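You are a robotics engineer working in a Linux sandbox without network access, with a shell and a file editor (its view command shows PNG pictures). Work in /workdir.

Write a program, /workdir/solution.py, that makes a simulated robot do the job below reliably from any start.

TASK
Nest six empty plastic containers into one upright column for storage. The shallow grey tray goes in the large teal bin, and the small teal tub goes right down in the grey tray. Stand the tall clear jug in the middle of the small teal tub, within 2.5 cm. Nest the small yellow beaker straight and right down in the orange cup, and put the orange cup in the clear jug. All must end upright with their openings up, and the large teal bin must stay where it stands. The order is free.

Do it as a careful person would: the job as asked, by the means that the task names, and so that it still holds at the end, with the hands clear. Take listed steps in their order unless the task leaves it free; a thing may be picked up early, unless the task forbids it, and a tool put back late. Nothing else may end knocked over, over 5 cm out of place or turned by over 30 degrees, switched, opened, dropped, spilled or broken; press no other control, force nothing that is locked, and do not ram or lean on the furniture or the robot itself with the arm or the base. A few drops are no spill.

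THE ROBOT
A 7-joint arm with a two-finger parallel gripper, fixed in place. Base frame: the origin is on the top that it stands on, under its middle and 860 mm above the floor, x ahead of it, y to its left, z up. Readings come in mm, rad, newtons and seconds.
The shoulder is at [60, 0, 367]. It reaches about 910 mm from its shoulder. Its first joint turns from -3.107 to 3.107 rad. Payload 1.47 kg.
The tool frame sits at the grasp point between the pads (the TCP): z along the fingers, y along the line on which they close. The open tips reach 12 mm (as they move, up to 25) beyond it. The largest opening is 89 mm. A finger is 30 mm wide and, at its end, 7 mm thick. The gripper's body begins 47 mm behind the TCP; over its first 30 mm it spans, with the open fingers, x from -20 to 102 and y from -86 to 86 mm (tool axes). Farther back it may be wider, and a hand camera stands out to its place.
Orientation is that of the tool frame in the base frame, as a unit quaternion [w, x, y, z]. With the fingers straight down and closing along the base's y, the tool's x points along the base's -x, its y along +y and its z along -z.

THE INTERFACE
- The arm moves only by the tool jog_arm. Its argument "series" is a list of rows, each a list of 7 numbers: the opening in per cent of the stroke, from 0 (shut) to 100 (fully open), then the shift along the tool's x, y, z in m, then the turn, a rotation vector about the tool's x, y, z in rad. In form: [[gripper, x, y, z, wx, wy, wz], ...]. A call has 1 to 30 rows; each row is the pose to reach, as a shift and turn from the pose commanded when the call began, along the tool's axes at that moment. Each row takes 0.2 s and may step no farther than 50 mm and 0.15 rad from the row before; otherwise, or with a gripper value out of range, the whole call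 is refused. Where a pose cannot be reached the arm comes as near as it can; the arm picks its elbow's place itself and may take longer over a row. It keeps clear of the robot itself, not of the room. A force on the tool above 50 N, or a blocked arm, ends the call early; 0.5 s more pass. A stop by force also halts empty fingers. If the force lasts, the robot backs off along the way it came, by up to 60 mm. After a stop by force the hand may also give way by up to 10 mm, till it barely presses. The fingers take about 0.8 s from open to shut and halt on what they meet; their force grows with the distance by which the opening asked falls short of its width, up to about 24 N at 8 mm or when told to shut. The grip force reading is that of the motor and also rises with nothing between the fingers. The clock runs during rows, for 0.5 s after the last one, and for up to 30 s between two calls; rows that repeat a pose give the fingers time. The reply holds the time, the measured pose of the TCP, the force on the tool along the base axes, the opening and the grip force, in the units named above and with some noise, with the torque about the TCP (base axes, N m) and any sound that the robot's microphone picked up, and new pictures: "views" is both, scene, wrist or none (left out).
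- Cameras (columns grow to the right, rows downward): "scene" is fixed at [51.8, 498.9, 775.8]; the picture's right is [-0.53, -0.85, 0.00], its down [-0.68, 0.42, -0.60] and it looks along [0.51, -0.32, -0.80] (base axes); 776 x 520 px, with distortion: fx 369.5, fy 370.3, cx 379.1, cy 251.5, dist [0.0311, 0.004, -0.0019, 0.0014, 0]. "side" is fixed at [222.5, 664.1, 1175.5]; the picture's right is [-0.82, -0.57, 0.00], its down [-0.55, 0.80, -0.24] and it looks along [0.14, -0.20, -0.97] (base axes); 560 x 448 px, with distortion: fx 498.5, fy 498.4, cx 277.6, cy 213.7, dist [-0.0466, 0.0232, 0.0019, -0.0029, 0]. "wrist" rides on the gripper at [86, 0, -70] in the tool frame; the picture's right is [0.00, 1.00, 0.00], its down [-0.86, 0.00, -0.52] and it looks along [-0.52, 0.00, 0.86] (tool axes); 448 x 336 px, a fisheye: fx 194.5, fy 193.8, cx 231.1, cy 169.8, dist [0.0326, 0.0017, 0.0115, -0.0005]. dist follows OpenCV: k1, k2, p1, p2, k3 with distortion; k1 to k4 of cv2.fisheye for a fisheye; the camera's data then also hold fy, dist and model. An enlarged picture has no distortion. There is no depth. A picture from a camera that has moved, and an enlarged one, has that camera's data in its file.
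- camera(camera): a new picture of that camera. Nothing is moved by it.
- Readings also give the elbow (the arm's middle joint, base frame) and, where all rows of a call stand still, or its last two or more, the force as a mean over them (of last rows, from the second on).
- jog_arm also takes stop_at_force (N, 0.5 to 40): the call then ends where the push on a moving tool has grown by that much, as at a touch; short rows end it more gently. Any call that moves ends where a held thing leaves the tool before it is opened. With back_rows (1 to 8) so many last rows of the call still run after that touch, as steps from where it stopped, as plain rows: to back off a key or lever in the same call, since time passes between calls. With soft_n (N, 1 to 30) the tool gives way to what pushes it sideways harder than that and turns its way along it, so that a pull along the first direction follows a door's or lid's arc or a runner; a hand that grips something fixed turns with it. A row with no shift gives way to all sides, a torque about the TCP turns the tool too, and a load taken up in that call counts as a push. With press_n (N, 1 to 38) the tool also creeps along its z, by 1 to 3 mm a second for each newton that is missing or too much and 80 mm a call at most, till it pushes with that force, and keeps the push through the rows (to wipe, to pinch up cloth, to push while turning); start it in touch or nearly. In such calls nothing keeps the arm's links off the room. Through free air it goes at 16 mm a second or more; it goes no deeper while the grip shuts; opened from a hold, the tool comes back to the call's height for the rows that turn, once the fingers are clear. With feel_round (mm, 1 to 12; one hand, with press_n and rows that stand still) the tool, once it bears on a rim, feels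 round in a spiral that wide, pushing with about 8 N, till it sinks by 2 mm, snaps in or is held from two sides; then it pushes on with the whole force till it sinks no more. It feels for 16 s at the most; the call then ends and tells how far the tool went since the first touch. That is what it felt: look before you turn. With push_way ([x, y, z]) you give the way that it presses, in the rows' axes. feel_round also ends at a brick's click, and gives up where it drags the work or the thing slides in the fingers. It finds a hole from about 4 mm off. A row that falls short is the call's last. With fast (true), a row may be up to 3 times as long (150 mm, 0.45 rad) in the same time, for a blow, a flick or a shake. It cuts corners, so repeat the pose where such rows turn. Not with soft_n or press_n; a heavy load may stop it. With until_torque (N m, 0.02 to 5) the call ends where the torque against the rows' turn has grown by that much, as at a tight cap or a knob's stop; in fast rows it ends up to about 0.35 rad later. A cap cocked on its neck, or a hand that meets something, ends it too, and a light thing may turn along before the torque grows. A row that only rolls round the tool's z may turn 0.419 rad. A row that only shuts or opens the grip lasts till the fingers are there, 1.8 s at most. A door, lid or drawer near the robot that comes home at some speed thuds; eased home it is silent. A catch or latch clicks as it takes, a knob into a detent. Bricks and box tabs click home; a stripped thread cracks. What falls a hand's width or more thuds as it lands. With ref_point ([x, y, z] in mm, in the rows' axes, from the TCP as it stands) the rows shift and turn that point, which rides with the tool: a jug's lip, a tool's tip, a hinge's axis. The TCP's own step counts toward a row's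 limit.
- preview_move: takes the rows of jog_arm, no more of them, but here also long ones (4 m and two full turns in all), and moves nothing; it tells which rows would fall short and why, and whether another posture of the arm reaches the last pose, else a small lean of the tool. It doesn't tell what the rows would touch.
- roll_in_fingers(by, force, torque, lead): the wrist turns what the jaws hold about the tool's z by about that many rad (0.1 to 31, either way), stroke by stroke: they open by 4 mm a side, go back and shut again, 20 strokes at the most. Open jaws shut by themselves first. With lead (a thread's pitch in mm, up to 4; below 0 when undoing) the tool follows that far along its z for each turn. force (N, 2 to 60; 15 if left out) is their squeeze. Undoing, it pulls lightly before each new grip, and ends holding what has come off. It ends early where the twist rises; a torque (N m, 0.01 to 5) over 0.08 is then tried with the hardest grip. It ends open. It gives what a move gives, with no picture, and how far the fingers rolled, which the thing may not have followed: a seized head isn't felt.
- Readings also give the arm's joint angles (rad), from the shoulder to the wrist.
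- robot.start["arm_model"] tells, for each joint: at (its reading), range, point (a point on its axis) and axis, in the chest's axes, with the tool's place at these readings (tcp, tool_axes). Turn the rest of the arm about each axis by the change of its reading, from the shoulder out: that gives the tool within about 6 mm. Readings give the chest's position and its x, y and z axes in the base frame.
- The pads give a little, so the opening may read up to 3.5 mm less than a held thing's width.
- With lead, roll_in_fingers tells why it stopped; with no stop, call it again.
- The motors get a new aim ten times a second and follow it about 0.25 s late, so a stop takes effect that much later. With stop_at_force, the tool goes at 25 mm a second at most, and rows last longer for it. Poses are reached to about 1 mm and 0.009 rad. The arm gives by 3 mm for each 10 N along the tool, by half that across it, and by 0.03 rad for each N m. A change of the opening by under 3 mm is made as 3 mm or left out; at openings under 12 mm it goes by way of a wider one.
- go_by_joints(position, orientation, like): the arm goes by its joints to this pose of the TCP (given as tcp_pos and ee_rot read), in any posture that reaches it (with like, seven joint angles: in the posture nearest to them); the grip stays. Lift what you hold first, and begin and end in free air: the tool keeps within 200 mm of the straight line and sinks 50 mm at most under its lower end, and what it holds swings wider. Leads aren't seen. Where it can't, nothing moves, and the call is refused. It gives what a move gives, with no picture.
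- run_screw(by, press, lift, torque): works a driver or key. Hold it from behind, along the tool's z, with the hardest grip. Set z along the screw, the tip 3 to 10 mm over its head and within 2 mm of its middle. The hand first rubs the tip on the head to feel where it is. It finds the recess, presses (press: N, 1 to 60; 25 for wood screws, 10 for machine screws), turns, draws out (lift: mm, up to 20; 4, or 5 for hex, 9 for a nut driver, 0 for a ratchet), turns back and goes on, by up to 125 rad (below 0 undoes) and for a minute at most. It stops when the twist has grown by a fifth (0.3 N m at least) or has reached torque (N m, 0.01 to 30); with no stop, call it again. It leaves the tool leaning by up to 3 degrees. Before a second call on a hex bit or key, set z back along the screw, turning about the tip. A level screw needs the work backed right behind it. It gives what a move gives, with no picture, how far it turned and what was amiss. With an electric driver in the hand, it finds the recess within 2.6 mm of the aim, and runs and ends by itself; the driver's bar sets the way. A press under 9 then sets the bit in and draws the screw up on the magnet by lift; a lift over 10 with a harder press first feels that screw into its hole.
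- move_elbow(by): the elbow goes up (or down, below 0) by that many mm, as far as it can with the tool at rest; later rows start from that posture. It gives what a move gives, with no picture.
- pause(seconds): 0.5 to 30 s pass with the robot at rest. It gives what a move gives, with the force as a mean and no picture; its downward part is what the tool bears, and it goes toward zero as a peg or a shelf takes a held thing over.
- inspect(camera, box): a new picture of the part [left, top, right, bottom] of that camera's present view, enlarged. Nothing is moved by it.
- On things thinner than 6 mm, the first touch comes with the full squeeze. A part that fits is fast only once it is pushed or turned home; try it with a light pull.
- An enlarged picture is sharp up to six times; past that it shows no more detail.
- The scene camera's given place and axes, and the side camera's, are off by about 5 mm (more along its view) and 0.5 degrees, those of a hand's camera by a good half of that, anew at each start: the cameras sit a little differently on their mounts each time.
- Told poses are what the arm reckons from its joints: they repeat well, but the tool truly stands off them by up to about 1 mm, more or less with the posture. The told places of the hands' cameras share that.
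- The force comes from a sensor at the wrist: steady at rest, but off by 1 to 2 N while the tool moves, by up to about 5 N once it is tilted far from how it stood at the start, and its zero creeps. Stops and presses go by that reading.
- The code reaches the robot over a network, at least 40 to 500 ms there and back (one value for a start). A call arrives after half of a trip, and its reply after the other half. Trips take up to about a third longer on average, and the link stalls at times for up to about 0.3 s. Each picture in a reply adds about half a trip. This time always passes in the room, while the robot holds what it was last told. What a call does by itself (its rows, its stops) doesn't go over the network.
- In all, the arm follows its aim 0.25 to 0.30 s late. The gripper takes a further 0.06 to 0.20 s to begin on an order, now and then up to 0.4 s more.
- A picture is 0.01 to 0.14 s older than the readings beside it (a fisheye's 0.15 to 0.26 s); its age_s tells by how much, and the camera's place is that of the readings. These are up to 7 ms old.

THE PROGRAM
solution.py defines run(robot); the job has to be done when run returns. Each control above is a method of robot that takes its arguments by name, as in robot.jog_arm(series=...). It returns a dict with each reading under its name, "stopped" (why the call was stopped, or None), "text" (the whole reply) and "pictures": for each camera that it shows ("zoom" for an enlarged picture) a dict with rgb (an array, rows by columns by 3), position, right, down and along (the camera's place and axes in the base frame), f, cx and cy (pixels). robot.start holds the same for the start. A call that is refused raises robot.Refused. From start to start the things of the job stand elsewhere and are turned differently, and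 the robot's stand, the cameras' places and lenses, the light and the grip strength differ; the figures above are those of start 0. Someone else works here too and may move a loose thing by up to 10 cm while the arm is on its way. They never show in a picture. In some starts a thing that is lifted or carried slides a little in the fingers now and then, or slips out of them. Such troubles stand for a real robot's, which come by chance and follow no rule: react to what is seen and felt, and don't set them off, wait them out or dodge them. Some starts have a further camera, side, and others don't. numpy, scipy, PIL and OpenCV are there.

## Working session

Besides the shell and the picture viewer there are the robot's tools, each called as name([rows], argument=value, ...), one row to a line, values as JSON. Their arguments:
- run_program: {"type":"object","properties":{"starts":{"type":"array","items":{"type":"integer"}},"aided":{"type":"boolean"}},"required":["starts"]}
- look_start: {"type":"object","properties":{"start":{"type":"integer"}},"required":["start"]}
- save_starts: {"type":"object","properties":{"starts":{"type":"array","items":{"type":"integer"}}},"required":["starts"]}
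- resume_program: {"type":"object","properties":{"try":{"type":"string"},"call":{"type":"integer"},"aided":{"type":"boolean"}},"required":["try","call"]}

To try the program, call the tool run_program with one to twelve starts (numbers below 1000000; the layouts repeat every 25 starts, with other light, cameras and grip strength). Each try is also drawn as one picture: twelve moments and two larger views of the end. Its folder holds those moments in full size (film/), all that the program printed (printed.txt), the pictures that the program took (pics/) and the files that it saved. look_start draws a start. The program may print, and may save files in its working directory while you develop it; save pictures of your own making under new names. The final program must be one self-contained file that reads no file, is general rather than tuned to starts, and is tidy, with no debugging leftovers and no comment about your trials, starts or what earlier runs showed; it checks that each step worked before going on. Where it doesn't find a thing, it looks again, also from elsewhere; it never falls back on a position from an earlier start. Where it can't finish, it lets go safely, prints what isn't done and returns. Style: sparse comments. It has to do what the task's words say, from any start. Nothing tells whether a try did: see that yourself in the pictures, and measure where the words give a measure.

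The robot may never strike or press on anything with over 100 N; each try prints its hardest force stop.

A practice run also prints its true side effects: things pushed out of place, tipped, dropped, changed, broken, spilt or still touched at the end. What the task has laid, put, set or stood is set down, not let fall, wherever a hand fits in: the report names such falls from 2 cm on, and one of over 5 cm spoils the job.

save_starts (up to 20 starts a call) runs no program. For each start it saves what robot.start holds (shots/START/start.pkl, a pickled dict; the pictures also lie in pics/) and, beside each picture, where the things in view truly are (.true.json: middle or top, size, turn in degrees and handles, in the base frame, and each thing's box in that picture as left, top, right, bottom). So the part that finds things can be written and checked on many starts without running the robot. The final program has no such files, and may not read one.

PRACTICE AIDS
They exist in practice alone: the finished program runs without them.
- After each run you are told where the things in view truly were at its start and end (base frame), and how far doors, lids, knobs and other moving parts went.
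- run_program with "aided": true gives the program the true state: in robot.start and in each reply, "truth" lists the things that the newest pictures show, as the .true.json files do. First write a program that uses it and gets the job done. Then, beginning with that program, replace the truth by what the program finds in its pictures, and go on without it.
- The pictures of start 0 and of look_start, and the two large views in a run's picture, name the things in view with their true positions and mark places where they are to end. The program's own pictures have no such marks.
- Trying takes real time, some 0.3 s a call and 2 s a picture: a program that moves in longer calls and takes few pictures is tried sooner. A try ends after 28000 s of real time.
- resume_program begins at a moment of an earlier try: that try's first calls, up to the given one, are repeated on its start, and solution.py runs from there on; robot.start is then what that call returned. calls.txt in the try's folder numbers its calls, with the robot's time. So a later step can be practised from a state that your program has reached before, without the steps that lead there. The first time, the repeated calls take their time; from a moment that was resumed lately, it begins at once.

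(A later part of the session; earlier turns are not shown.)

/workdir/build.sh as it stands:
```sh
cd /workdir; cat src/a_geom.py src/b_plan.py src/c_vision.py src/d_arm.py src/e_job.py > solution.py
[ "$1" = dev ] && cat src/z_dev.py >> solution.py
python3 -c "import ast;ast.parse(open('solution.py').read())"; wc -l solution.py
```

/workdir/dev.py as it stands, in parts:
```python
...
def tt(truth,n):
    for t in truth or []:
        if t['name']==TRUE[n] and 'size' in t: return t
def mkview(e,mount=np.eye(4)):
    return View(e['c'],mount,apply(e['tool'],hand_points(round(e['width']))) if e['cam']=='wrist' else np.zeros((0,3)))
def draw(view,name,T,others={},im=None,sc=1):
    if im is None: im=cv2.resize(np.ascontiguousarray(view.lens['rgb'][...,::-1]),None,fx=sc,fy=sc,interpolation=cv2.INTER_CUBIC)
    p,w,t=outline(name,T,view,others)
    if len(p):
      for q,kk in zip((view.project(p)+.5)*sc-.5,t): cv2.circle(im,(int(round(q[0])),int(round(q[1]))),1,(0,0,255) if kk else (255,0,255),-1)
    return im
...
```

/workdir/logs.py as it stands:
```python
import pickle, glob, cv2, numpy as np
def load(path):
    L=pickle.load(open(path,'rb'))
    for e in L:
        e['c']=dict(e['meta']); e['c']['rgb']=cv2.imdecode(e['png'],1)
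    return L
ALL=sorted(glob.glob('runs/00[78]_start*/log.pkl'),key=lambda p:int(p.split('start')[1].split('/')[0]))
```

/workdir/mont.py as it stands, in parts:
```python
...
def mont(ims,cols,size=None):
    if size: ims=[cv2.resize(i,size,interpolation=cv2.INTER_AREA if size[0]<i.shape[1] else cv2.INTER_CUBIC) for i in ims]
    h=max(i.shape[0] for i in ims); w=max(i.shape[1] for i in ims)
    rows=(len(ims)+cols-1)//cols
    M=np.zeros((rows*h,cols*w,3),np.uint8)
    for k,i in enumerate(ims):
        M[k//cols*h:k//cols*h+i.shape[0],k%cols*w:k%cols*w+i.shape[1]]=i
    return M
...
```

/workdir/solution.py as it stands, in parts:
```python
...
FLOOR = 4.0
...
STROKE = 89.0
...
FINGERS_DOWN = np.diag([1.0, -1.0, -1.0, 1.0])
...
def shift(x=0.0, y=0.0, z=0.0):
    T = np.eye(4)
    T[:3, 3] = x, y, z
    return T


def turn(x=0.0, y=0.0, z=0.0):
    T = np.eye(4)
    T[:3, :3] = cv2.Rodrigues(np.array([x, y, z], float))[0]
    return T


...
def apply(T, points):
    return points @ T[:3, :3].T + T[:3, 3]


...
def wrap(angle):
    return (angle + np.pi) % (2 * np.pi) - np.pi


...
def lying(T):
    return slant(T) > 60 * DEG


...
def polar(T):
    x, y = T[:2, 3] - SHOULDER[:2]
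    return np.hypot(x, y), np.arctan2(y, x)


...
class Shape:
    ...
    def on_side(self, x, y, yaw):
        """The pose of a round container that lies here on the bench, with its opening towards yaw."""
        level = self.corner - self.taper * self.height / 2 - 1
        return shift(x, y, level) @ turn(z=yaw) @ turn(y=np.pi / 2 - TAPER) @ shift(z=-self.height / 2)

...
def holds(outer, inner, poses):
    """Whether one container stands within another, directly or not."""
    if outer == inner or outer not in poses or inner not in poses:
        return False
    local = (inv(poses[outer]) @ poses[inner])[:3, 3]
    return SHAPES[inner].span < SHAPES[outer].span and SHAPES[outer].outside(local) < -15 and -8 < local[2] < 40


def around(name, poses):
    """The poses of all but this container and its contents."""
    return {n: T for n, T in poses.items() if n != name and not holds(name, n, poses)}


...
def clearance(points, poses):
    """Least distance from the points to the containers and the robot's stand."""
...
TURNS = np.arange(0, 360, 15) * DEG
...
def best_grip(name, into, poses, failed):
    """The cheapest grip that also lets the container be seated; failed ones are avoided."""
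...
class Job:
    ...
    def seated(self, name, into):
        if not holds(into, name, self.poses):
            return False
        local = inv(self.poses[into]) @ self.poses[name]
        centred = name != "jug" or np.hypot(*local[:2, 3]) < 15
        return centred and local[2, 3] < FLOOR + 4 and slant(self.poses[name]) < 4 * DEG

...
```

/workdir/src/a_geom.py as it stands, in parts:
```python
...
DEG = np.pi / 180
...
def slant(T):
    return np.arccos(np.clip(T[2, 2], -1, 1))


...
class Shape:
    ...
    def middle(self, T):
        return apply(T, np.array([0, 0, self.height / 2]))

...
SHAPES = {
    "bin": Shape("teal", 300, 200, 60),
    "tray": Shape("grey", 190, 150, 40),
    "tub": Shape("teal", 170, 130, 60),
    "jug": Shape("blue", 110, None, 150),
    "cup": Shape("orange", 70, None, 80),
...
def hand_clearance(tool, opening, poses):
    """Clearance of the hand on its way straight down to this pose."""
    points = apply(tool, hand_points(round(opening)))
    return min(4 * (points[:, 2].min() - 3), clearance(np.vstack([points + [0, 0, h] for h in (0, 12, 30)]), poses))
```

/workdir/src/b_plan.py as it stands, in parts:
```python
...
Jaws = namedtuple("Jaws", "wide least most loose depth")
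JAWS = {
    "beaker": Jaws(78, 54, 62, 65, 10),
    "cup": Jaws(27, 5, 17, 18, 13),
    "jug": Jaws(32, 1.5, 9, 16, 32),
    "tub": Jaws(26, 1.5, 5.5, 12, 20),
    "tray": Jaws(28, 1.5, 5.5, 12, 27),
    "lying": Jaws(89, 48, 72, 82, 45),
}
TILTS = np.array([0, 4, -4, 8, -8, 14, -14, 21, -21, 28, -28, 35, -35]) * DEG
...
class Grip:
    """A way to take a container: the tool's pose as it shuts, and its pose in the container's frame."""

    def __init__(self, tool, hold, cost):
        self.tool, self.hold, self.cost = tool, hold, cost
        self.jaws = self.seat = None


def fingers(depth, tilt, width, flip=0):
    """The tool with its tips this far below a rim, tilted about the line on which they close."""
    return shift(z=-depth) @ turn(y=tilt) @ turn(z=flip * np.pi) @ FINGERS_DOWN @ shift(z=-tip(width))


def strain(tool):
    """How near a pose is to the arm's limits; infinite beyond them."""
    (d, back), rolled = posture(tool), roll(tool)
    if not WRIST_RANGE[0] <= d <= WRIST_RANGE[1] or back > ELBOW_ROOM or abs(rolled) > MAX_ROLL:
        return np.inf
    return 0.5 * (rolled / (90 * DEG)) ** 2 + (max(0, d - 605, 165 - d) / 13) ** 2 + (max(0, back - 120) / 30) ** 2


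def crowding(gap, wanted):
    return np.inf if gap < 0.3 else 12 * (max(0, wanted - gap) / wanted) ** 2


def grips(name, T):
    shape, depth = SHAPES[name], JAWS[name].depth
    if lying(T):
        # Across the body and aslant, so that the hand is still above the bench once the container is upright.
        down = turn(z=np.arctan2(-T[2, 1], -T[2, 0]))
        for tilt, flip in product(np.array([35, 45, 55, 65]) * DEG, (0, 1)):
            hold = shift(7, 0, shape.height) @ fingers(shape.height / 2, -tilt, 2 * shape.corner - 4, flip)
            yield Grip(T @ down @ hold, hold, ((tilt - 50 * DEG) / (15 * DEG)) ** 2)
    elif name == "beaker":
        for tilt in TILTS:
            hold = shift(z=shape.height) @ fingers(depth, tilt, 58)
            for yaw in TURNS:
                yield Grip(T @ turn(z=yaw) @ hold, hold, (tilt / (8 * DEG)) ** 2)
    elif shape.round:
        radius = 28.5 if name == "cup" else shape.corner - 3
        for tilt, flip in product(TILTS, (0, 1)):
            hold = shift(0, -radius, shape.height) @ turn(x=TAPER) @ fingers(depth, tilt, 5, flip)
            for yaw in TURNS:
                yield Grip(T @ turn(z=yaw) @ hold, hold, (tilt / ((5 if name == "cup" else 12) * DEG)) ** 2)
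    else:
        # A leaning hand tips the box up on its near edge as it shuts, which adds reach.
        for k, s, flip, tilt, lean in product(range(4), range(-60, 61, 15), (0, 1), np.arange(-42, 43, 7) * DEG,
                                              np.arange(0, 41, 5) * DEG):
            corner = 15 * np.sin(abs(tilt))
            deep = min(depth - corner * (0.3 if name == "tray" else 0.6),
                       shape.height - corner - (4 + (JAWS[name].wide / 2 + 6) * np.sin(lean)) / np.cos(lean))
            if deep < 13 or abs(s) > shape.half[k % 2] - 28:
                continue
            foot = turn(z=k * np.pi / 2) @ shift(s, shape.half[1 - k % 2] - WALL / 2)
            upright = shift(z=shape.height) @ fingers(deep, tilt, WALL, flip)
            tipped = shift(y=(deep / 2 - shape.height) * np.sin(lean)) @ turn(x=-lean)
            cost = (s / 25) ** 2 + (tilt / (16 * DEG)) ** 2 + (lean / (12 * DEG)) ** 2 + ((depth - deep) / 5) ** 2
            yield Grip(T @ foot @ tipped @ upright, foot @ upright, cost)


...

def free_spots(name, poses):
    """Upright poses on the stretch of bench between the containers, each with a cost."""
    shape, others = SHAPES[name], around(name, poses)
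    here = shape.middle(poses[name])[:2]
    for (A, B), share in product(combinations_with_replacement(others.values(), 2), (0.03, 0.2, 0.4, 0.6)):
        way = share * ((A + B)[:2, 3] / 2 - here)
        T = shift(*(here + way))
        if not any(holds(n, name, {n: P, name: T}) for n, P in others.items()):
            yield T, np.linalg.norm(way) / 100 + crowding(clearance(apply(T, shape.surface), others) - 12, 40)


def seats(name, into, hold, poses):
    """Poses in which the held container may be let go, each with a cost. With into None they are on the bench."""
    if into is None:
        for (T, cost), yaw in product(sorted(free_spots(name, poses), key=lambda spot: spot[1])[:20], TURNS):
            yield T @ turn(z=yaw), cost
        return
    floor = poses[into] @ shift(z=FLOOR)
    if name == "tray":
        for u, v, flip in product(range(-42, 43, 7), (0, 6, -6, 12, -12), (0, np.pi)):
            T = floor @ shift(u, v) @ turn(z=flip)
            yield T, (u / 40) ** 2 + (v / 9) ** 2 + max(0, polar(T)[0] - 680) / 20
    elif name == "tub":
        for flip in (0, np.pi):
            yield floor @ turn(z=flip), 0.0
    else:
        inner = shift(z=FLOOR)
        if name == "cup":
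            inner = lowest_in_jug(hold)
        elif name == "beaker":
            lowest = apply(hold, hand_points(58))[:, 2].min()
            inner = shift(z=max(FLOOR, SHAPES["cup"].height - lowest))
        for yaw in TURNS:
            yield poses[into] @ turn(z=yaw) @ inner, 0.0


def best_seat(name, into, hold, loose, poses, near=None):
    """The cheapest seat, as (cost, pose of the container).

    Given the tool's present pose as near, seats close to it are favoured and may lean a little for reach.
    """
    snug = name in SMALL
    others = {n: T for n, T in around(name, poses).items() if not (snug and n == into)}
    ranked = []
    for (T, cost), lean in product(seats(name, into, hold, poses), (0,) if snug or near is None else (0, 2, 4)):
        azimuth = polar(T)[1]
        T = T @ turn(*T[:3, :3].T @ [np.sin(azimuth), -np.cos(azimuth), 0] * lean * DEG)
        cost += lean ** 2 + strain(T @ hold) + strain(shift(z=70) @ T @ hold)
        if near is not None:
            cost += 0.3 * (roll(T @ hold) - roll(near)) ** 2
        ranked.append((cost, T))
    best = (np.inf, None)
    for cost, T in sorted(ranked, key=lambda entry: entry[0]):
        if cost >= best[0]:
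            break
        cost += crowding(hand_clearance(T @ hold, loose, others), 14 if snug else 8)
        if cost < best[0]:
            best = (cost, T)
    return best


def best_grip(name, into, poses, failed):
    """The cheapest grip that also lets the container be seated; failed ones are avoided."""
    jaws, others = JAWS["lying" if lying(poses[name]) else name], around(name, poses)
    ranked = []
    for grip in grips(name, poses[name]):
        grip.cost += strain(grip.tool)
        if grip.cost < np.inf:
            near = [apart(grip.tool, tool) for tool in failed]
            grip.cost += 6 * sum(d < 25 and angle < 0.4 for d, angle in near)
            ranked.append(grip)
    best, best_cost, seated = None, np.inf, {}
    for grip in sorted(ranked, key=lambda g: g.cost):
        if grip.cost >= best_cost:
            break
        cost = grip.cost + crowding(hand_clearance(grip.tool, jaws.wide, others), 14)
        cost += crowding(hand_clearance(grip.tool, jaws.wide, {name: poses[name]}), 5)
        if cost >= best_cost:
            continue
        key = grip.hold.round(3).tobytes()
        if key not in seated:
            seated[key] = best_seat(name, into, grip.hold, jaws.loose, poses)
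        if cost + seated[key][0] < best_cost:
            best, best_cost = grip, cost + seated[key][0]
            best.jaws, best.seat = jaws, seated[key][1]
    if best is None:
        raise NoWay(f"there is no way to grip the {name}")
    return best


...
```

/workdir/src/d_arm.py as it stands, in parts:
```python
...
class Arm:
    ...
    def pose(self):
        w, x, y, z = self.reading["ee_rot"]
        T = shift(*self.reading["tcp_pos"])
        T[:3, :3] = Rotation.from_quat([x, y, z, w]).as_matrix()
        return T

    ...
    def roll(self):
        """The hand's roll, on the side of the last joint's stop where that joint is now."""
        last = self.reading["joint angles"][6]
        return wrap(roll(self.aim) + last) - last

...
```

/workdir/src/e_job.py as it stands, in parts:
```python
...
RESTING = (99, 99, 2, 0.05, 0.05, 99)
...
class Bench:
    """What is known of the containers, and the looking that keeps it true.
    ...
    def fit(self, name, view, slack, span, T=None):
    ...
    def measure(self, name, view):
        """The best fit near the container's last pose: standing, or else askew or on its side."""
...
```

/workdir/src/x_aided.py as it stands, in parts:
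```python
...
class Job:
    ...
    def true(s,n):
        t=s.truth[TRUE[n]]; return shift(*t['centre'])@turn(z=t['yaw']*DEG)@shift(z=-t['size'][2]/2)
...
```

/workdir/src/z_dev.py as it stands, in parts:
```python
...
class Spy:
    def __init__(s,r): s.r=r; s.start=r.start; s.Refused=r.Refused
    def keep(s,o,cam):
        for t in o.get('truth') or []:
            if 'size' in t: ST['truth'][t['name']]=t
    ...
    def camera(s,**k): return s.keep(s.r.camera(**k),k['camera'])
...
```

```bash
cd /workdir && cat > t_lie.py <<'EOF'
from dev import *
exec(open('src/d_arm.py').read()); exec(open('src/e_job.py').read())
L=load('runs/010_start14/log.pkl'); ims=[]
class A: pass
for i in (22,27,28,29,34,35,36,41,42,43):
    e=L[i]; v=mkview(e,e['mount'])
    b=Bench.__new__(Bench); b.poses=dict(e['poses']); b.load={}; b.arm=A(); b.arm.pose=e['tool']
    t0=time.time(); f=b.measure('beaker',v); P=f.pose
    print(i,'s%.2f n%d'%(f.support,f.count),SHAPES['beaker'].middle(P).round(1),'axis az %.0f slant %.0f'%(np.arctan2(P[1,2],P[0,2])/DEG,slant(P)/DEG),'%.1fs'%(time.time()-t0))
    if i in (27,29,36,42): ims.append(draw(v,'beaker',P,{},sc=420/v.rgb.shape[1]))
print(tt(L[27]['truth'],'beaker'))
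cv2.imwrite('v/a.png',mont(ims,2))
EOF
python3 t_lie.py
```

```text
22 s0.07 n150 [273.8  36.4  39. ] axis az -46 slant 0 0.5s
27 s0.91 n146 [216.8  -6.1  29.4] axis az -139 slant 87 0.5s
28 s0.89 n142 [215.   -6.3  25. ] axis az -138 slant 87 0.5s
29 s0.89 n146 [216.8  -6.5  29.3] axis az -139 slant 87 0.5s
34 s0.93 n146 [216.9  -6.2  29.1] axis az -139 slant 87 0.5s
35 s0.71 n152 [214.8  -7.   25. ] axis az -140 slant 87 0.5s
36 s0.94 n146 [216.7  -6.8  28.7] axis az -139 slant 87 0.5s
41 s0.89 n146 [217.3  -6.2  29.2] axis az -139 slant 87 0.5s
42 s0.90 n119 [217.   -5.8  28.8] axis az -139 slant 87 0.5s
43 s0.30 n152 [219.9 -24.3  27.4] axis az 129 slant 87 0.5s
{'name': 'small beaker', 'centre': [217.0, -6.0, 27.0], 'size': [60.0, 57.0, 70.0], 'yaw': 137.0, 'tilt': 88, 'foot_top_z': [-11.0, 66.0]}
```

View /workdir/v/a.png

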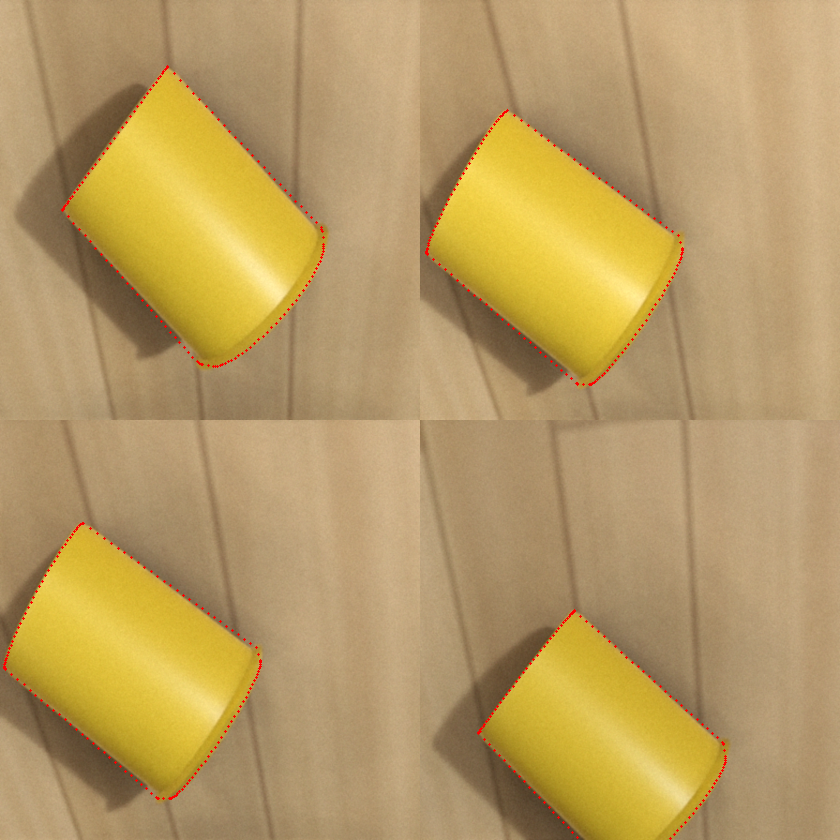

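```bash
cd /workdir && cat > t_lie2.py <<'EOF'
from dev import *
exec(open('src/d_arm.py').read()); exec(open('src/e_job.py').read())
L=load('runs/010_start14/log.pkl')
class A: pass
for i in (27,28,35,36,42):
    e=L[i]; v=mkview(e,e['mount'])
    b=Bench.__new__(Bench); b.poses=dict(e['poses']); b.load={}; b.arm=A(); b.arm.pose=e['tool']
    x,y,_=SHAPES['beaker'].middle(b.poses['beaker'])
    fs=[b.fit('beaker',v,RESTING,25,SHAPES['beaker'].on_side(x,y,yaw)) for yaw in TURNS[::3]]
    print(i,' '.join('%.0f:%.2f/%d'%(np.arctan2(f.pose[1,2],f.pose[0,2])/DEG,f.support,f.count) for f in fs))
EOF
python3 t_lie2.py
cat > t_stand.py <<'EOF'
import pickle, json, glob, time, sys, numpy as np
from solution import *
TRUE={'bin':'room caddy','tray':'lotion tray','tub':'capsule tub','jug':'litre jug','cup':'measuring cup','beaker':'small beaker'}
rng=np.random.default_rng(1); ok=bad=0
for s in range(25):
    T={}
    for f in glob.glob(f'shots/{s}/pics/*.true.json'):
        for t in json.load(open(f))['things']: T[t['name']]=t
    P0={n:shift(*T[m]['centre'][:2])@turn(z=T[m]['yaw']*DEG) for n,m in TRUE.items()}
    out='%2d'%s; t0=time.time()
    for name in ('beaker','beaker','cup','cup'):
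        while True:
            poses=dict(P0)
            a=rng.uniform(-np.pi,np.pi); xy=P0[name][:2,3]+rng.uniform(30,90)*np.array([np.cos(a),np.sin(a)])
            poses[name]=SHAPES[name].on_side(*xy,rng.uniform(-np.pi,np.pi))
            if name=='cup': poses['beaker']=poses['cup']@shift(z=4)
            if clearance(apply(poses[name],SHAPES[name].surface),around(name,poses))>0 and not any(holds(n,name,{n:P,name:shift(*xy)}) for n,P in around(name,poses).items()): break
        gap=clearance(apply(poses[name],SHAPES[name].surface),around(name,poses))
        try:
            g=best_grip(name,None,poses,[]); ok+=1
            goal=g.seat@g.hold
            out+=' | %s gap%.0f sl%.0f r%.0f>%.0f mv%.0f'%(name[0],gap,slant(g.tool@FINGERS_DOWN)/DEG,roll(g.tool)/DEG,roll(goal)/DEG,np.linalg.norm(g.seat[:2,3]-xy))
        except NoWay:
            bad+=1; out+=' | %s NONE gap%.0f r%.0f az%.0f'%(name[0],gap,polar(poses[name])[0],wrap(np.arctan2(poses[name][1,2],poses[name][0,2])-polar(poses[name])[1])/DEG)
    print(out,'%.1fs'%(time.time()-t0))
print(ok,bad)
EOF
python3 t_stand.py
```

```text
27 0:0.27/152 44:0.53/152 133:0.27/152 135:0.34/152 -139:0.85/146 -139:0.91/146 -95:0.19/146 -44:0.19/152
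28 48:0.66/152 48:0.66/152 48:0.65/152 130:0.36/146 -139:0.88/142 -138:0.89/142 -138:0.88/141 -52:0.33/152
35 48:0.64/152 48:0.60/152 134:0.34/146 131:0.27/146 -140:0.71/152 -139:0.70/152 -46:0.30/152 -46:0.30/152
36 34:0.59/142 44:0.54/144 130:0.33/152 131:0.33/152 -139:0.94/146 -139:0.93/146 -137:0.75/146 -41:0.30/152
42 42:0.48/126 41:0.45/127 127:0.16/150 135:0.31/152 -140:0.90/119 -139:0.90/119 -82:0.17/152 -54:0.31/152
 0 | b gap39 sl42 r27>-56 mv3 | b gap9 sl32 r-71>61 mv42 | c NONE gap37 r294 az-30 | c gap60 sl42 r87>5 mv6 2.1s
 1 | b NONE gap60 r218 az-25 | b gap60 sl42 r-69>-5 mv6 | c gap60 sl42 r16>7 mv6 | c gap56 sl22 r30>46 mv5 0.9s
 2 | b gap48 sl22 r113>38 mv16 | b NONE gap17 r311 az-11 | c NONE gap14 r457 az107 | c gap55 sl42 r-58>-1 mv5 1.1s
 3 | b NONE gap18 r178 az148 | b gap38 sl42 r-64>-91 mv4 | c NONE gap50 r404 az113 | c gap60 sl32 r98>2 mv14 1.8s
 4 | b gap49 sl22 r64>48 mv4 | b gap60 sl42 r-87>-16 mv6 | c gap56 sl22 r20>12 mv4 | c NONE gap60 r401 az86 1.3s
 5 | b gap40 sl42 r-51>60 mv5 | b NONE gap3 r256 az-21 | c NONE gap14 r375 az113 | c gap16 sl22 r8>57 mv23 0.9s
 6 | b NONE gap6 r151 az-76 | b NONE gap16 r118 az-53 | c gap51 sl32 r1>-65 mv6 | c gap44 sl42 r-4>-69 mv7 0.3s
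 7 | b gap12 sl42 r-0>115 mv30 | b NONE gap32 r236 az-179 | c NONE gap27 r252 az27 | c gap50 sl52 r-133>-11 mv11 0.4s
 8 | b NONE gap46 r306 az43 | b gap60 sl42 r102>-18 mv6 | c gap35 sl42 r68>-6 mv6 | c gap48 sl32 r-2>-1 mv5 1.3s
 9 | b NONE gap19 r155 az122 | b gap60 sl42 r-43>33 mv6 | c gap13 sl42 r64>43 mv6 | c gap14 sl42 r63>-37 mv5 1.4s
10 | b NONE gap26 r155 az114 | b NONE gap27 r168 az-65 | c NONE gap38 r356 az-175 | c gap1 sl22 r18>54 mv29 0.1s
11 | b NONE gap58 r276 az-156 | b NONE gap31 r280 az158 | c gap25 sl22 r24>22 mv7 | c gap25 sl42 r74>-9 mv6 2.5s
12 | b NONE gap30 r313 az-98 | b gap60 sl42 r45>-1 mv6 | c gap60 sl32 r-51>3 mv6 | c gap60 sl42 r-33>6 mv7 0.6s
13 | b gap16 sl42 r19>8 mv126 | b NONE gap10 r242 az-9 | c gap60 sl32 r47>-6 mv10 | c gap60 sl42 r-121>7 mv6 1.5s
14 | b gap38 sl32 r6>65 mv17 | b gap60 sl32 r-78>55 mv25 | c gap60 sl32 r44>-1 mv12 | c NONE gap20 r324 az56 0.9s
15 | b NONE gap31 r263 az-1 | b NONE gap9 r371 az113 | c gap54 sl42 r12>-40 mv4 | c gap17 sl42 r25>1 mv38 1.2s
16 | b NONE gap17 r229 az-138 | b NONE gap1 r215 az167 | c gap60 sl42 r78>7 mv5 | c gap49 sl42 r-73>-4 mv5 0.6s
17 | b gap34 sl42 r-124>50 mv3 | b gap60 sl32 r50>57 mv5 | c NONE gap27 r505 az152 | c gap60 sl42 r25>-3 mv6 1.8s
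18 | b gap27 sl42 r41>-94 mv3 | b NONE gap60 r182 az8 | c gap49 sl32 r-49>53 mv4 | c gap60 sl32 r-40>1 mv8 1.9s
19 | b NONE gap43 r202 az-157 | b NONE gap21 r176 az-144 | c gap60 sl42 r53>-12 mv4 | c NONE gap49 r440 az-179 0.8s
20 | b gap60 sl22 r-68>47 mv11 | b NONE gap60 r217 az-138 | c gap60 sl22 r36>0 mv5 | c NONE gap9 r415 az37 1.0s
21 | b NONE gap1 r205 az76 | b gap9 sl32 r-24>61 mv39 | c gap25 sl42 r-70>52 mv30 | c gap29 sl42 r42>-6 mv12 1.5s
22 | b gap60 sl42 r87>7 mv5 | b gap34 sl52 r-73>-44 mv11 | c gap60 sl42 r-78>-5 mv6 | c gap60 sl42 r-2>-7 mv5 1.0s
23 | b NONE gap60 r238 az149 | b NONE gap59 r198 az123 | c NONE gap23 r347 az61 | c gap49 sl22 r19>6 mv4 0.2s
24 | b NONE gap35 r269 az16 | b gap60 sl32 r-58>-58 mv6 | c gap35 sl42 r-59>11 mv6 | c gap48 sl32 r-23>5 mv5 0.3s
61 39
```

```bash
cd /workdir && python3 - <<'EOF'
import pickle
st=pickle.load(open('shots/0/start.pkl','rb'))
for j in st['arm_model']['joints'] if 'joints' in st['arm_model'] else st['arm_model']: print(j)
EOF
python3 - <<'EOF'
s=open('/workdir/src/b_plan.py').read()
s=s.replace('''np.array([35, 45, 55, 65]) * DEG, (0, 1)):
            hold = shift(7, 0, shape.height) @ fingers(shape.height / 2, -tilt, 2 * shape.corner - 4, flip)
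            yield Grip(T @ down @ hold, hold, ((tilt - 50 * DEG) / (15 * DEG)) ** 2)''','''np.arange(35, 90, 10) * DEG, (0, 1)):
            hold = shift(z=shape.height - 20) @ turn(y=-tilt) @ fingers(11, 0, 2 * shape.corner - 4, flip)
            yield Grip(T @ down @ hold, hold, ((tilt - 55 * DEG) / (20 * DEG)) ** 2)''')
open('/workdir/src/b_plan.py','w').write(s)
EOF
sh build.sh; python3 t_stand.py | grep -o "[bc] NONE[^|]*\|^[0-9]* [0-9]*$"
```

```text
at
range
point
axis
slides
tcp
tool_axes
1277 solution.py
c NONE gap37 r294 az-30 
b NONE gap17 r311 az-11 
b NONE gap18 r178 az148 
c NONE gap60 r401 az86 1.0s
b NONE gap3 r256 az-21 
c NONE gap14 r375 az113 
b NONE gap6 r151 az-76 
b NONE gap16 r118 az-53 
b NONE gap32 r236 az-179 
c NONE gap27 r252 az27 
b NONE gap19 r155 az122 
b NONE gap26 r155 az114 
c NONE gap1 r355 az21 0.3s
b NONE gap58 r276 az-156 
b NONE gap10 r242 az-9 
c NONE gap20 r324 az56 1.2s
b NONE gap31 r263 az-1 
b NONE gap9 r371 az113 
b NONE gap17 r229 az-138 
b NONE gap1 r215 az167 
c NONE gap27 r505 az152 
b NONE gap43 r202 az-157 
b NONE gap21 r176 az-144 
c NONE gap49 r440 az-179 0.7s
b NONE gap60 r217 az-138 
c NONE gap9 r415 az37 1.0s
b NONE gap1 r205 az76 
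b NONE gap60 r238 az149 
b NONE gap59 r198 az123 
b NONE gap35 r269 az16 
70 30
```

```bash
cd /workdir && python3 - <<'EOF'
import pickle
st=pickle.load(open('shots/0/start.pkl','rb'))
print(st['arm_model']['range'])
s=open('t_stand.py').read()
s=s.replace("bad+=1; out+=","why=' '.join('%s%s%s'%('S' if strain(g.tool)==np.inf else '', 'C' if hand_clearance(g.tool,89,around(name,poses))<.3 else '', 'O' if hand_clearance(g.tool,89,{name:poses[name]})<.3 else '') or 'ok' for g in grips(name,poses[name]))\n            bad+=1; out+=").replace("az%.0f'%(name[0]","az%.0f [%s]'%(name[0]").replace("-polar(poses[name])[1])/DEG)","-polar(poses[name])[1])/DEG,why)")
open('t_stand.py','w').write(s)
EOF
python3 t_stand.py | grep -o "[bc] NONE[^|]*\|^[0-9]* [0-9]*$"
```

```text
[[-3.05433, 3.05433], [-2.02458, 2.05949], [-3.05433, 3.05433], [-0.05236, 3.15905], [-3.05433, 3.05433], [-1.65806, 3.10669], [-3.05433, 3.05433]]
c NONE gap37 r294 az-30 [CO SC C SC C SC C SC C SC C SC] 
b NONE gap17 r311 az-11 [CO SC C SC C SC C SC C SC C SC] 
b NONE gap18 r178 az148 [CO CO SCO SCO SCO SCO SCO SCO SCO SCO SCO SCO] 
c NONE gap60 r401 az86 [CO C C C C C C C C ok C ok] 1.0s
b NONE gap3 r256 az-21 [CO SC C SC C SC C SC C SC C SC] 
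c NONE gap14 r375 az113 [CO C C C C C C C C C C C] 
b NONE gap6 r151 az-76 [CO CO CO CO CO CO CO CO CO CO SCO SCO] 
b NONE gap16 r118 az-53 [CO SC C SC C SC C S C S S S] 
b NONE gap32 r236 az-179 [SCO SCO SCO SCO SCO CO SCO SCO SCO S SCO S] 
c NONE gap27 r252 az27 [CO SC C SC C SC C SC C SC C SC] 
b NONE gap19 r155 az122 [CO CO CO CO SCO SCO SCO SCO SCO SCO SCO SCO] 
b NONE gap26 r155 az114 [CO CO CO CO CO CO SCO SCO SCO SCO SCO SCO] 
c NONE gap1 r355 az21 [CO SC C SC C SC C SC C SC C SC] 0.3s
b NONE gap58 r276 az-156 [SCO CO SCO CO SCO CO SCO ok SCO ok SCO ok] 
b NONE gap10 r242 az-9 [CO SC C SC C SC C SC C SC C SC] 
c NONE gap20 r324 az56 [CO C C C C C C C C C C C] 1.1s
b NONE gap31 r263 az-1 [CO SC C SC C SC C SC C SC C S] 
b NONE gap9 r371 az113 [CO C C C C C C C C C C C] 
b NONE gap17 r229 az-138 [CO CO CO CO CO CO SCO SCO SCO SCO CO CO] 
b NONE gap1 r215 az167 [SCO SCO SCO SCO SCO SCO SCO SCO SCO SCO SCO SCO] 
c NONE gap27 r505 az152 [SCO C SC C SC C SC C SC C S ok] 
b NONE gap43 r202 az-157 [SCO CO SCO SCO SCO SCO SCO SCO SCO SCO SCO S] 
b NONE gap21 r176 az-144 [CO CO SCO SCO SCO SCO SCO SCO SCO SCO SCO SCO] 
c NONE gap49 r440 az-179 [SCO C SC C SC C SC C S ok S ok] 0.7s
b NONE gap60 r217 az-138 [CO CO CO CO SCO SCO S S S S S S] 
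c NONE gap9 r415 az37 [CO SC C SC C SC C SC C SC C SC] 1.0s
b NONE gap1 r205 az76 [CO CO CO CO CO CO CO CO CO CO CO CO] 
b NONE gap60 r238 az149 [SCO CO SCO SCO SCO SCO S S S S S ok] 
b NONE gap59 r198 az123 [CO CO CO CO CO CO SCO SCO S S S S] 
b NONE gap35 r269 az16 [CO SC C SC C SC C SC C SC C SC] 
70 30
```

```bash
cd /workdir && python3 - <<'EOF'
s=open('src/z_dev.py').read()
s=s.replace("def __init__(s,r): s.r=r; s.start=r.start; s.Refused=r.Refused",
"""def __init__(s,r):
        s.r=r; s.start=dict(r.start); s.Refused=r.Refused
        if 'wrist' not in (s.start.get('pictures') or {}): s.start['pictures']={c:r.camera(camera=c)['pictures'][c] for c in ('scene','wrist')}""")
open('src/z_dev.py','w').write(s)
EOF
sh build.sh dev
```

```text
1339 solution.py
```

resume_program(try="runs/010_start14", call=37, aided=true)

```text
start 14: the program ran to its end; ended at 694 s after 380 calls; force stops 0; side effects: small beaker tipped; picture: runs/016_start14/film.png
truly, at the start (base frame, mm): lotion tray middle [905.0, -61.0, 20.0], turned -48.0 degrees; room caddy middle [700.0, 200.0, 30.0], turned 180.0 degrees; capsule tub middle [572.0, -86.0, 30.0], turned -87.0 degrees; litre jug middle [420.0, 60.0, 75.0], turned 180.0 degrees; small beaker middle [271.0, 39.0, 35.0], turned -172.0 degrees; measuring cup middle [412.0, -122.0, 40.0], turned -177.0 degrees; open wax tin middle [480.0, 230.0, 7.0], turned 180.0 degrees; face cloth middle [288.0, 227.0, 3.0], its own corners [[381.0, 337.0, 3.0], [184.0, 322.0, 3.0], [198.0, 124.0, 3.0], [395.0, 139.0, 3.0]], 100% lying open; table scale tare button middle [385.0, 434.0, 19.0], slid to -0.0 (shut 0.0, open 2.0)
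truly, at the end (base frame, mm): lotion tray middle [905.0, -61.0, 20.0], turned -48.0 degrees; room caddy middle [700.0, 200.0, 30.0], turned 180.0 degrees; capsule tub middle [572.0, -86.0, 30.0], turned -87.0 degrees; litre jug middle [420.0, 60.0, 75.0], turned 180.0 degrees; small beaker middle [217.0, -6.0, 27.0], turned 137.0 degrees; measuring cup middle [412.0, -122.0, 40.0], turned -177.0 degrees; face cloth middle [288.0, 227.0, 3.0], its own corners [[381.0, 337.0, 3.0], [184.0, 322.0, 3.0], [198.0, 124.0, 3.0], [395.0, 139.0, 3.0]], 100% lying open; duster middle [-52.0, 188.0, 1.0], its own corners [[48.0, 267.0, 1.0], [-127.0, 289.0, 1.0], [-150.0, 112.0, 1.0], [26.0, 91.0, 1.0]], 100% lying open; open wax tin middle [480.0, 230.0, 7.0], turned 180.0 degrees; snap stud middle [129.0, 354.0, 7.0], turned 3.0 degrees; snap stud middle [99.0, 353.0, 7.0], turned 2.0 degrees; snap stud middle [72.0, 353.0, 7.0], turned 4.0 degrees; stud tray middle [100.0, 370.0, 8.0], turned 0.0 degrees
truly, parts that move: table scale tare button slides from 0 (shut) to 2 (open) mm: -0 at the start, -0 to -0 on the way, -0 at the end
Trying again: there is no way to grip the beaker.
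Trying again: there is no way to grip the beaker.
Trying again: there is no way to grip the beaker.
Trying again: there is no way to grip the beaker.
Trying again: there is no way to grip the beaker.
Trying again: there is no way to grip the beaker.
Trying again: there is no way to grip the beaker.
Trying again: there is no way to grip the beaker.
Trying again: there is no way to grip the beaker.
Trying again: there is no way to grip the beaker.
Trying again: there is no way to grip the beaker.
Trying again: there is no way to grip the beaker.
Trying again: there is no way to grip the beaker.
Trying again: there is no way to grip the beaker.
Trying again: there is no way to grip the beaker.
Trying again: there is no way to grip the beaker.
Trying again: there is no way to grip the beaker.
Trying again: there is no way to grip the beaker.
Trying again: there is no way to grip the beaker.
Trying again: there is no way to grip the beaker.
Stopped: too many attempts.
Not done: the beaker is not seated in the cup.
Not done: the cup is not seated in the jug.
Not done: the tray is not seated in the bin.
Not done: the tub is not seated in the tray.
Not done: the jug is not seated in the tub.
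```

```bash
cd /workdir && python3 - <<'EOF'
s=open('src/b_plan.py').read()
s=s.replace('''    "lying": Jaws(89, 48, 72, 82, 45),
''','')
s=s.replace('''    def __init__(self, tool, hold, cost):
        self.tool, self.hold, self.cost = tool, hold, cost
        self.jaws = self.seat = None
''','''    def __init__(self, tool, hold, jaws, cost):
        self.tool, self.hold, self.jaws, self.cost = tool, hold, jaws, cost
        self.seat = None
''')
i=s.index('def grips('); j=s.index('    elif name == "beaker":\n        for tilt in TILTS')
s=s[:i]+'''def lying_grips(name, T):
    """Grips across a round container on its side, and from end to end."""
    shape = SHAPES[name]
    ways = [(shift(z=shape.height - 22) @ turn(y=-tilt), 2 * shape.corner - 4, 9, (0, 10, -10), tilt / DEG / 55)
            for tilt in np.arange(35, 140, 10) * DEG]
    ways.append((shift(z=shape.height / 2) @ turn(y=-np.pi / 2) @ turn(z=np.pi / 2), shape.height, -8,
                 range(-45, 46, 15), 3))
    down = np.arctan2(-T[2, 1], -T[2, 0])
    for (frame, width, depth, spins, awkward), flip in product(ways, (0, 1)):
        hold = frame @ fingers(depth, 0, width, flip)
        jaws = Jaws(min(STROKE, width + 18), width - 9, width + 6, min(STROKE, width + 12), 45)
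        for spin in spins:
            yield Grip(T @ turn(z=down + spin * DEG) @ hold, hold, jaws, 4 * (awkward - 1) ** 2 + abs(spin) / 10)


def standing_grips(name, T):
    """Grips across the beaker's rim, and on a wall of the others."""
    shape, jaws = SHAPES[name], JAWS[name]
    depth = jaws.depth
    if name == "beaker":'''+s[j+len('    elif name == "beaker":'):]
s=s.replace("yield Grip(T @ turn(z=yaw) @ hold, hold, (","yield Grip(T @ turn(z=yaw) @ hold, hold, jaws, (").replace("foot @ upright, cost)","foot @ upright, jaws, cost)").replace("JAWS[name].wide / 2","jaws.wide / 2")
s=s.replace('''            upright = shift(z=shape.height) @ fingers(deep''','''            pinch = shift(z=shape.height) @ fingers(deep''').replace("T @ foot @ tipped @ upright, foot @ upright","T @ foot @ tipped @ pinch, foot @ pinch")
i=s.index('def free_spots('); j=s.index('    floor = poses[into] @ shift(z=FLOOR)')
s=s[:i]+'''def free_spots(name, poses):
    """The roomiest places on the stretch of bench between the containers, each with a cost."""
    shape, others, spots = SHAPES[name], around(name, poses), []
    here = shape.middle(poses[name])[:2]
    for (A, B), share in product(combinations_with_replacement(others.values(), 2), np.arange(0.05, 1, 0.1)):
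        T = shift(*(here + share * ((A + B)[:2, 3] / 2 - here)))
        if not any(holds(n, name, {n: P, name: T}) for n, P in others.items()):
            spots.append((share + crowding(clearance(apply(T, shape.surface), others) - 12, 48), *T[:2, 3]))
    apart_spots = {(x // 30, y // 30): (cost, x, y) for cost, x, y in sorted(spots, reverse=True)}
    return sorted(apart_spots.values())[:12]


def bench_seats(name, hold, poses):
    """Upright poses on the bench and, as a last resort, lying ones from which it is easier to stand up."""
    for (cost, x, y), yaw in product(free_spots(name, poses), TURNS):
        if hold[2, 2] < 0:
            yield shift(x, y) @ turn(z=yaw), cost
        T = SHAPES[name].on_side(x, y, yaw)
        radius, azimuth = polar(T)
        yield T, 30 + cost + (wrap(yaw - azimuth) / (45 * DEG)) ** 2 + (max(0, 300 - radius) / 30) ** 2


def seats(name, into, hold, poses):
    """Poses in which the held container may be let go, each with a cost."""
'''+s[j:]
s=s.replace('''    ranked = []
    for (T, cost), lean in product(seats(name, into, hold, poses), (0,)''','''    options = seats(name, into, hold, poses) if into else bench_seats(name, hold, poses)
    ranked = []
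    for (T, cost), lean in product(options, (0,)''')
s=s.replace('''    """The cheapest seat, as (cost, pose of the container).
''','''    """The cheapest seat in a container, or on the bench if there is none, as (cost, pose of the container).
''')
s=s.replace('''    jaws, others = JAWS["lying" if lying(poses[name]) else name], around(name, poses)
    ranked = []
    for grip in grips(name, poses[name]):''','''    others, ranked = around(name, poses), []
    for grip in (lying_grips if lying(poses[name]) else standing_grips)(name, poses[name]):''')
s=s.replace("grip.tool, jaws.wide,","grip.tool, grip.jaws.wide,").replace("grip.hold, jaws.loose, poses)","grip.hold, grip.jaws.loose, poses)").replace("best.jaws, best.seat = jaws, seated[key][1]","best.seat = seated[key][1]")
open('src/b_plan.py','w').write(s)
EOF
cat > t_stand.py <<'EOF'
import pickle, json, glob, time, sys, numpy as np
from solution import *
TRUE={'bin':'room caddy','tray':'lotion tray','tub':'capsule tub','jug':'litre jug','cup':'measuring cup','beaker':'small beaker'}
rng=np.random.default_rng(1); R={}
for s in range(25):
    T={}
    for f in glob.glob(f'shots/{s}/pics/*.true.json'):
        for t in json.load(open(f))['things']: T[t['name']]=t
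    P0={n:shift(*T[m]['centre'][:2])@turn(z=T[m]['yaw']*DEG) for n,m in TRUE.items()}
    out='%2d'%s; t0=time.time()
    for name in ('beaker','beaker','beaker','cup'):
        while True:
            poses=dict(P0)
            a=rng.uniform(-np.pi,np.pi); xy=P0[name][:2,3]+rng.uniform(30,90)*np.array([np.cos(a),np.sin(a)])
            poses[name]=SHAPES[name].on_side(*xy,rng.uniform(-np.pi,np.pi))
            if name=='cup': poses['beaker']=poses['cup']@shift(z=4)
            if clearance(apply(poses[name],SHAPES[name].surface),around(name,poses))>0 and not any(holds(n,name,{n:P,name:shift(*xy)}) for n,P in around(name,poses).items()): break
        gap=clearance(apply(poses[name],SHAPES[name].surface),around(name,poses)); res=None
        for k in range(3):
            try: g=best_grip(name,None,poses,[])
            except NoWay:
                res='none%d'%k
                G=list(lying_grips(name,poses[name]))
                out+=' | %s NONE%d gap%.0f r%.0f az%.0f clear%d reach%d'%(name[0],k,gap,polar(poses[name])[0],wrap(np.arctan2(poses[name][1,2],poses[name][0,2])-polar(poses[name])[1])/DEG,sum(hand_clearance(g.tool,g.jaws.wide,poses)>.3 for g in G),sum(strain(g.tool)<1e9 for g in G)); break
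            if not lying(g.seat): res='ok%d'%k; break
            poses[name]=g.seat
            if name=='cup': poses['beaker']=poses['cup']@shift(z=4)
        R[res]=R.get(res,0)+1
        if res is None: out+=' | LOOP'
    if len(out)>3: print(out,'%.1fs'%(time.time()-t0))
print(R)
EOF
sh build.sh; time python3 t_stand.py
```

```text
1294 solution.py
 2 | LOOP 5.2s
 3 | LOOP 5.5s
 5 | b NONE0 gap0 r383 az-131 clear0 reach73 2.2s
{'ok0': 73, None: 2, 'none0': 1, 'ok1': 21, 'ok2': 3}
real	1m28.641s
user	1m28.327s
sys	0m0.067s
```

```bash
cd /workdir && sed -i 's/if hold\[2, 2\] < 0:/if hold[2, 2] < -0.05:/' src/b_plan.py && sh build.sh dev
```

```text
1356 solution.py
```

resume_program(try="runs/010_start14", call=37, aided=true)

```text
start 14: the program ran to its end; ended at 896 s after 417 calls; force stops 0; side effects: none; picture: runs/017_start14/film.png
truly, at the start (base frame, mm): lotion tray middle [905.0, -61.0, 20.0], turned -48.0 degrees; room caddy middle [700.0, 200.0, 30.0], turned 180.0 degrees; capsule tub middle [572.0, -86.0, 30.0], turned -87.0 degrees; litre jug middle [420.0, 60.0, 75.0], turned 180.0 degrees; small beaker middle [271.0, 39.0, 35.0], turned -172.0 degrees; measuring cup middle [412.0, -122.0, 40.0], turned -177.0 degrees; open wax tin middle [480.0, 230.0, 7.0], turned 180.0 degrees; face cloth middle [288.0, 227.0, 3.0], its own corners [[381.0, 337.0, 3.0], [184.0, 322.0, 3.0], [198.0, 124.0, 3.0], [395.0, 139.0, 3.0]], 100% lying open; table scale tare button middle [385.0, 434.0, 19.0], slid to -0.0 (shut 0.0, open 2.0)
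truly, at the end (base frame, mm): lotion tray middle [701.0, 201.0, 24.0], turned 0.0 degrees; room caddy middle [700.0, 200.0, 30.0], turned 180.0 degrees; capsule tub middle [702.0, 202.0, 38.0], turned 0.0 degrees; litre jug middle [702.0, 205.0, 87.0], turned -158.0 degrees; small beaker middle [697.0, 214.0, 55.0], turned 139.0 degrees; measuring cup middle [697.0, 214.0, 56.0], turned -128.0 degrees; open wax tin middle [480.0, 230.0, 7.0], turned 180.0 degrees; hand towel middle [719.0, 470.0, 3.0], its own corners [[932.0, 620.0, 3.0], [511.0, 604.0, 3.0], [511.0, 328.0, 3.0], [932.0, 344.0, 3.0]], 100% lying open; table scale tare button middle [385.0, 434.0, 19.0], slid to -0.0 (shut 0.0, open 2.0); face cloth middle [288.0, 227.0, 3.0], its own corners [[381.0, 337.0, 3.0], [184.0, 322.0, 3.0], [198.0, 124.0, 3.0], [395.0, 139.0, 3.0]], 100% lying open
truly, parts that move: table scale tare button slides from 0 (shut) to 2 (open) mm: -0 at the start, -0 to -0 on the way, -0 at the end
Trying again: the load slipped out of the fingers.
Trying again: the beaker cannot be turned upright from this grip.
Trying again: the beaker cannot be turned upright from this grip.
Trying again: stopped in row 30: the arm was blocked (forearm on something outside); the commanded pose is now the measured one.
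Trying again: the tray has been moved.
```

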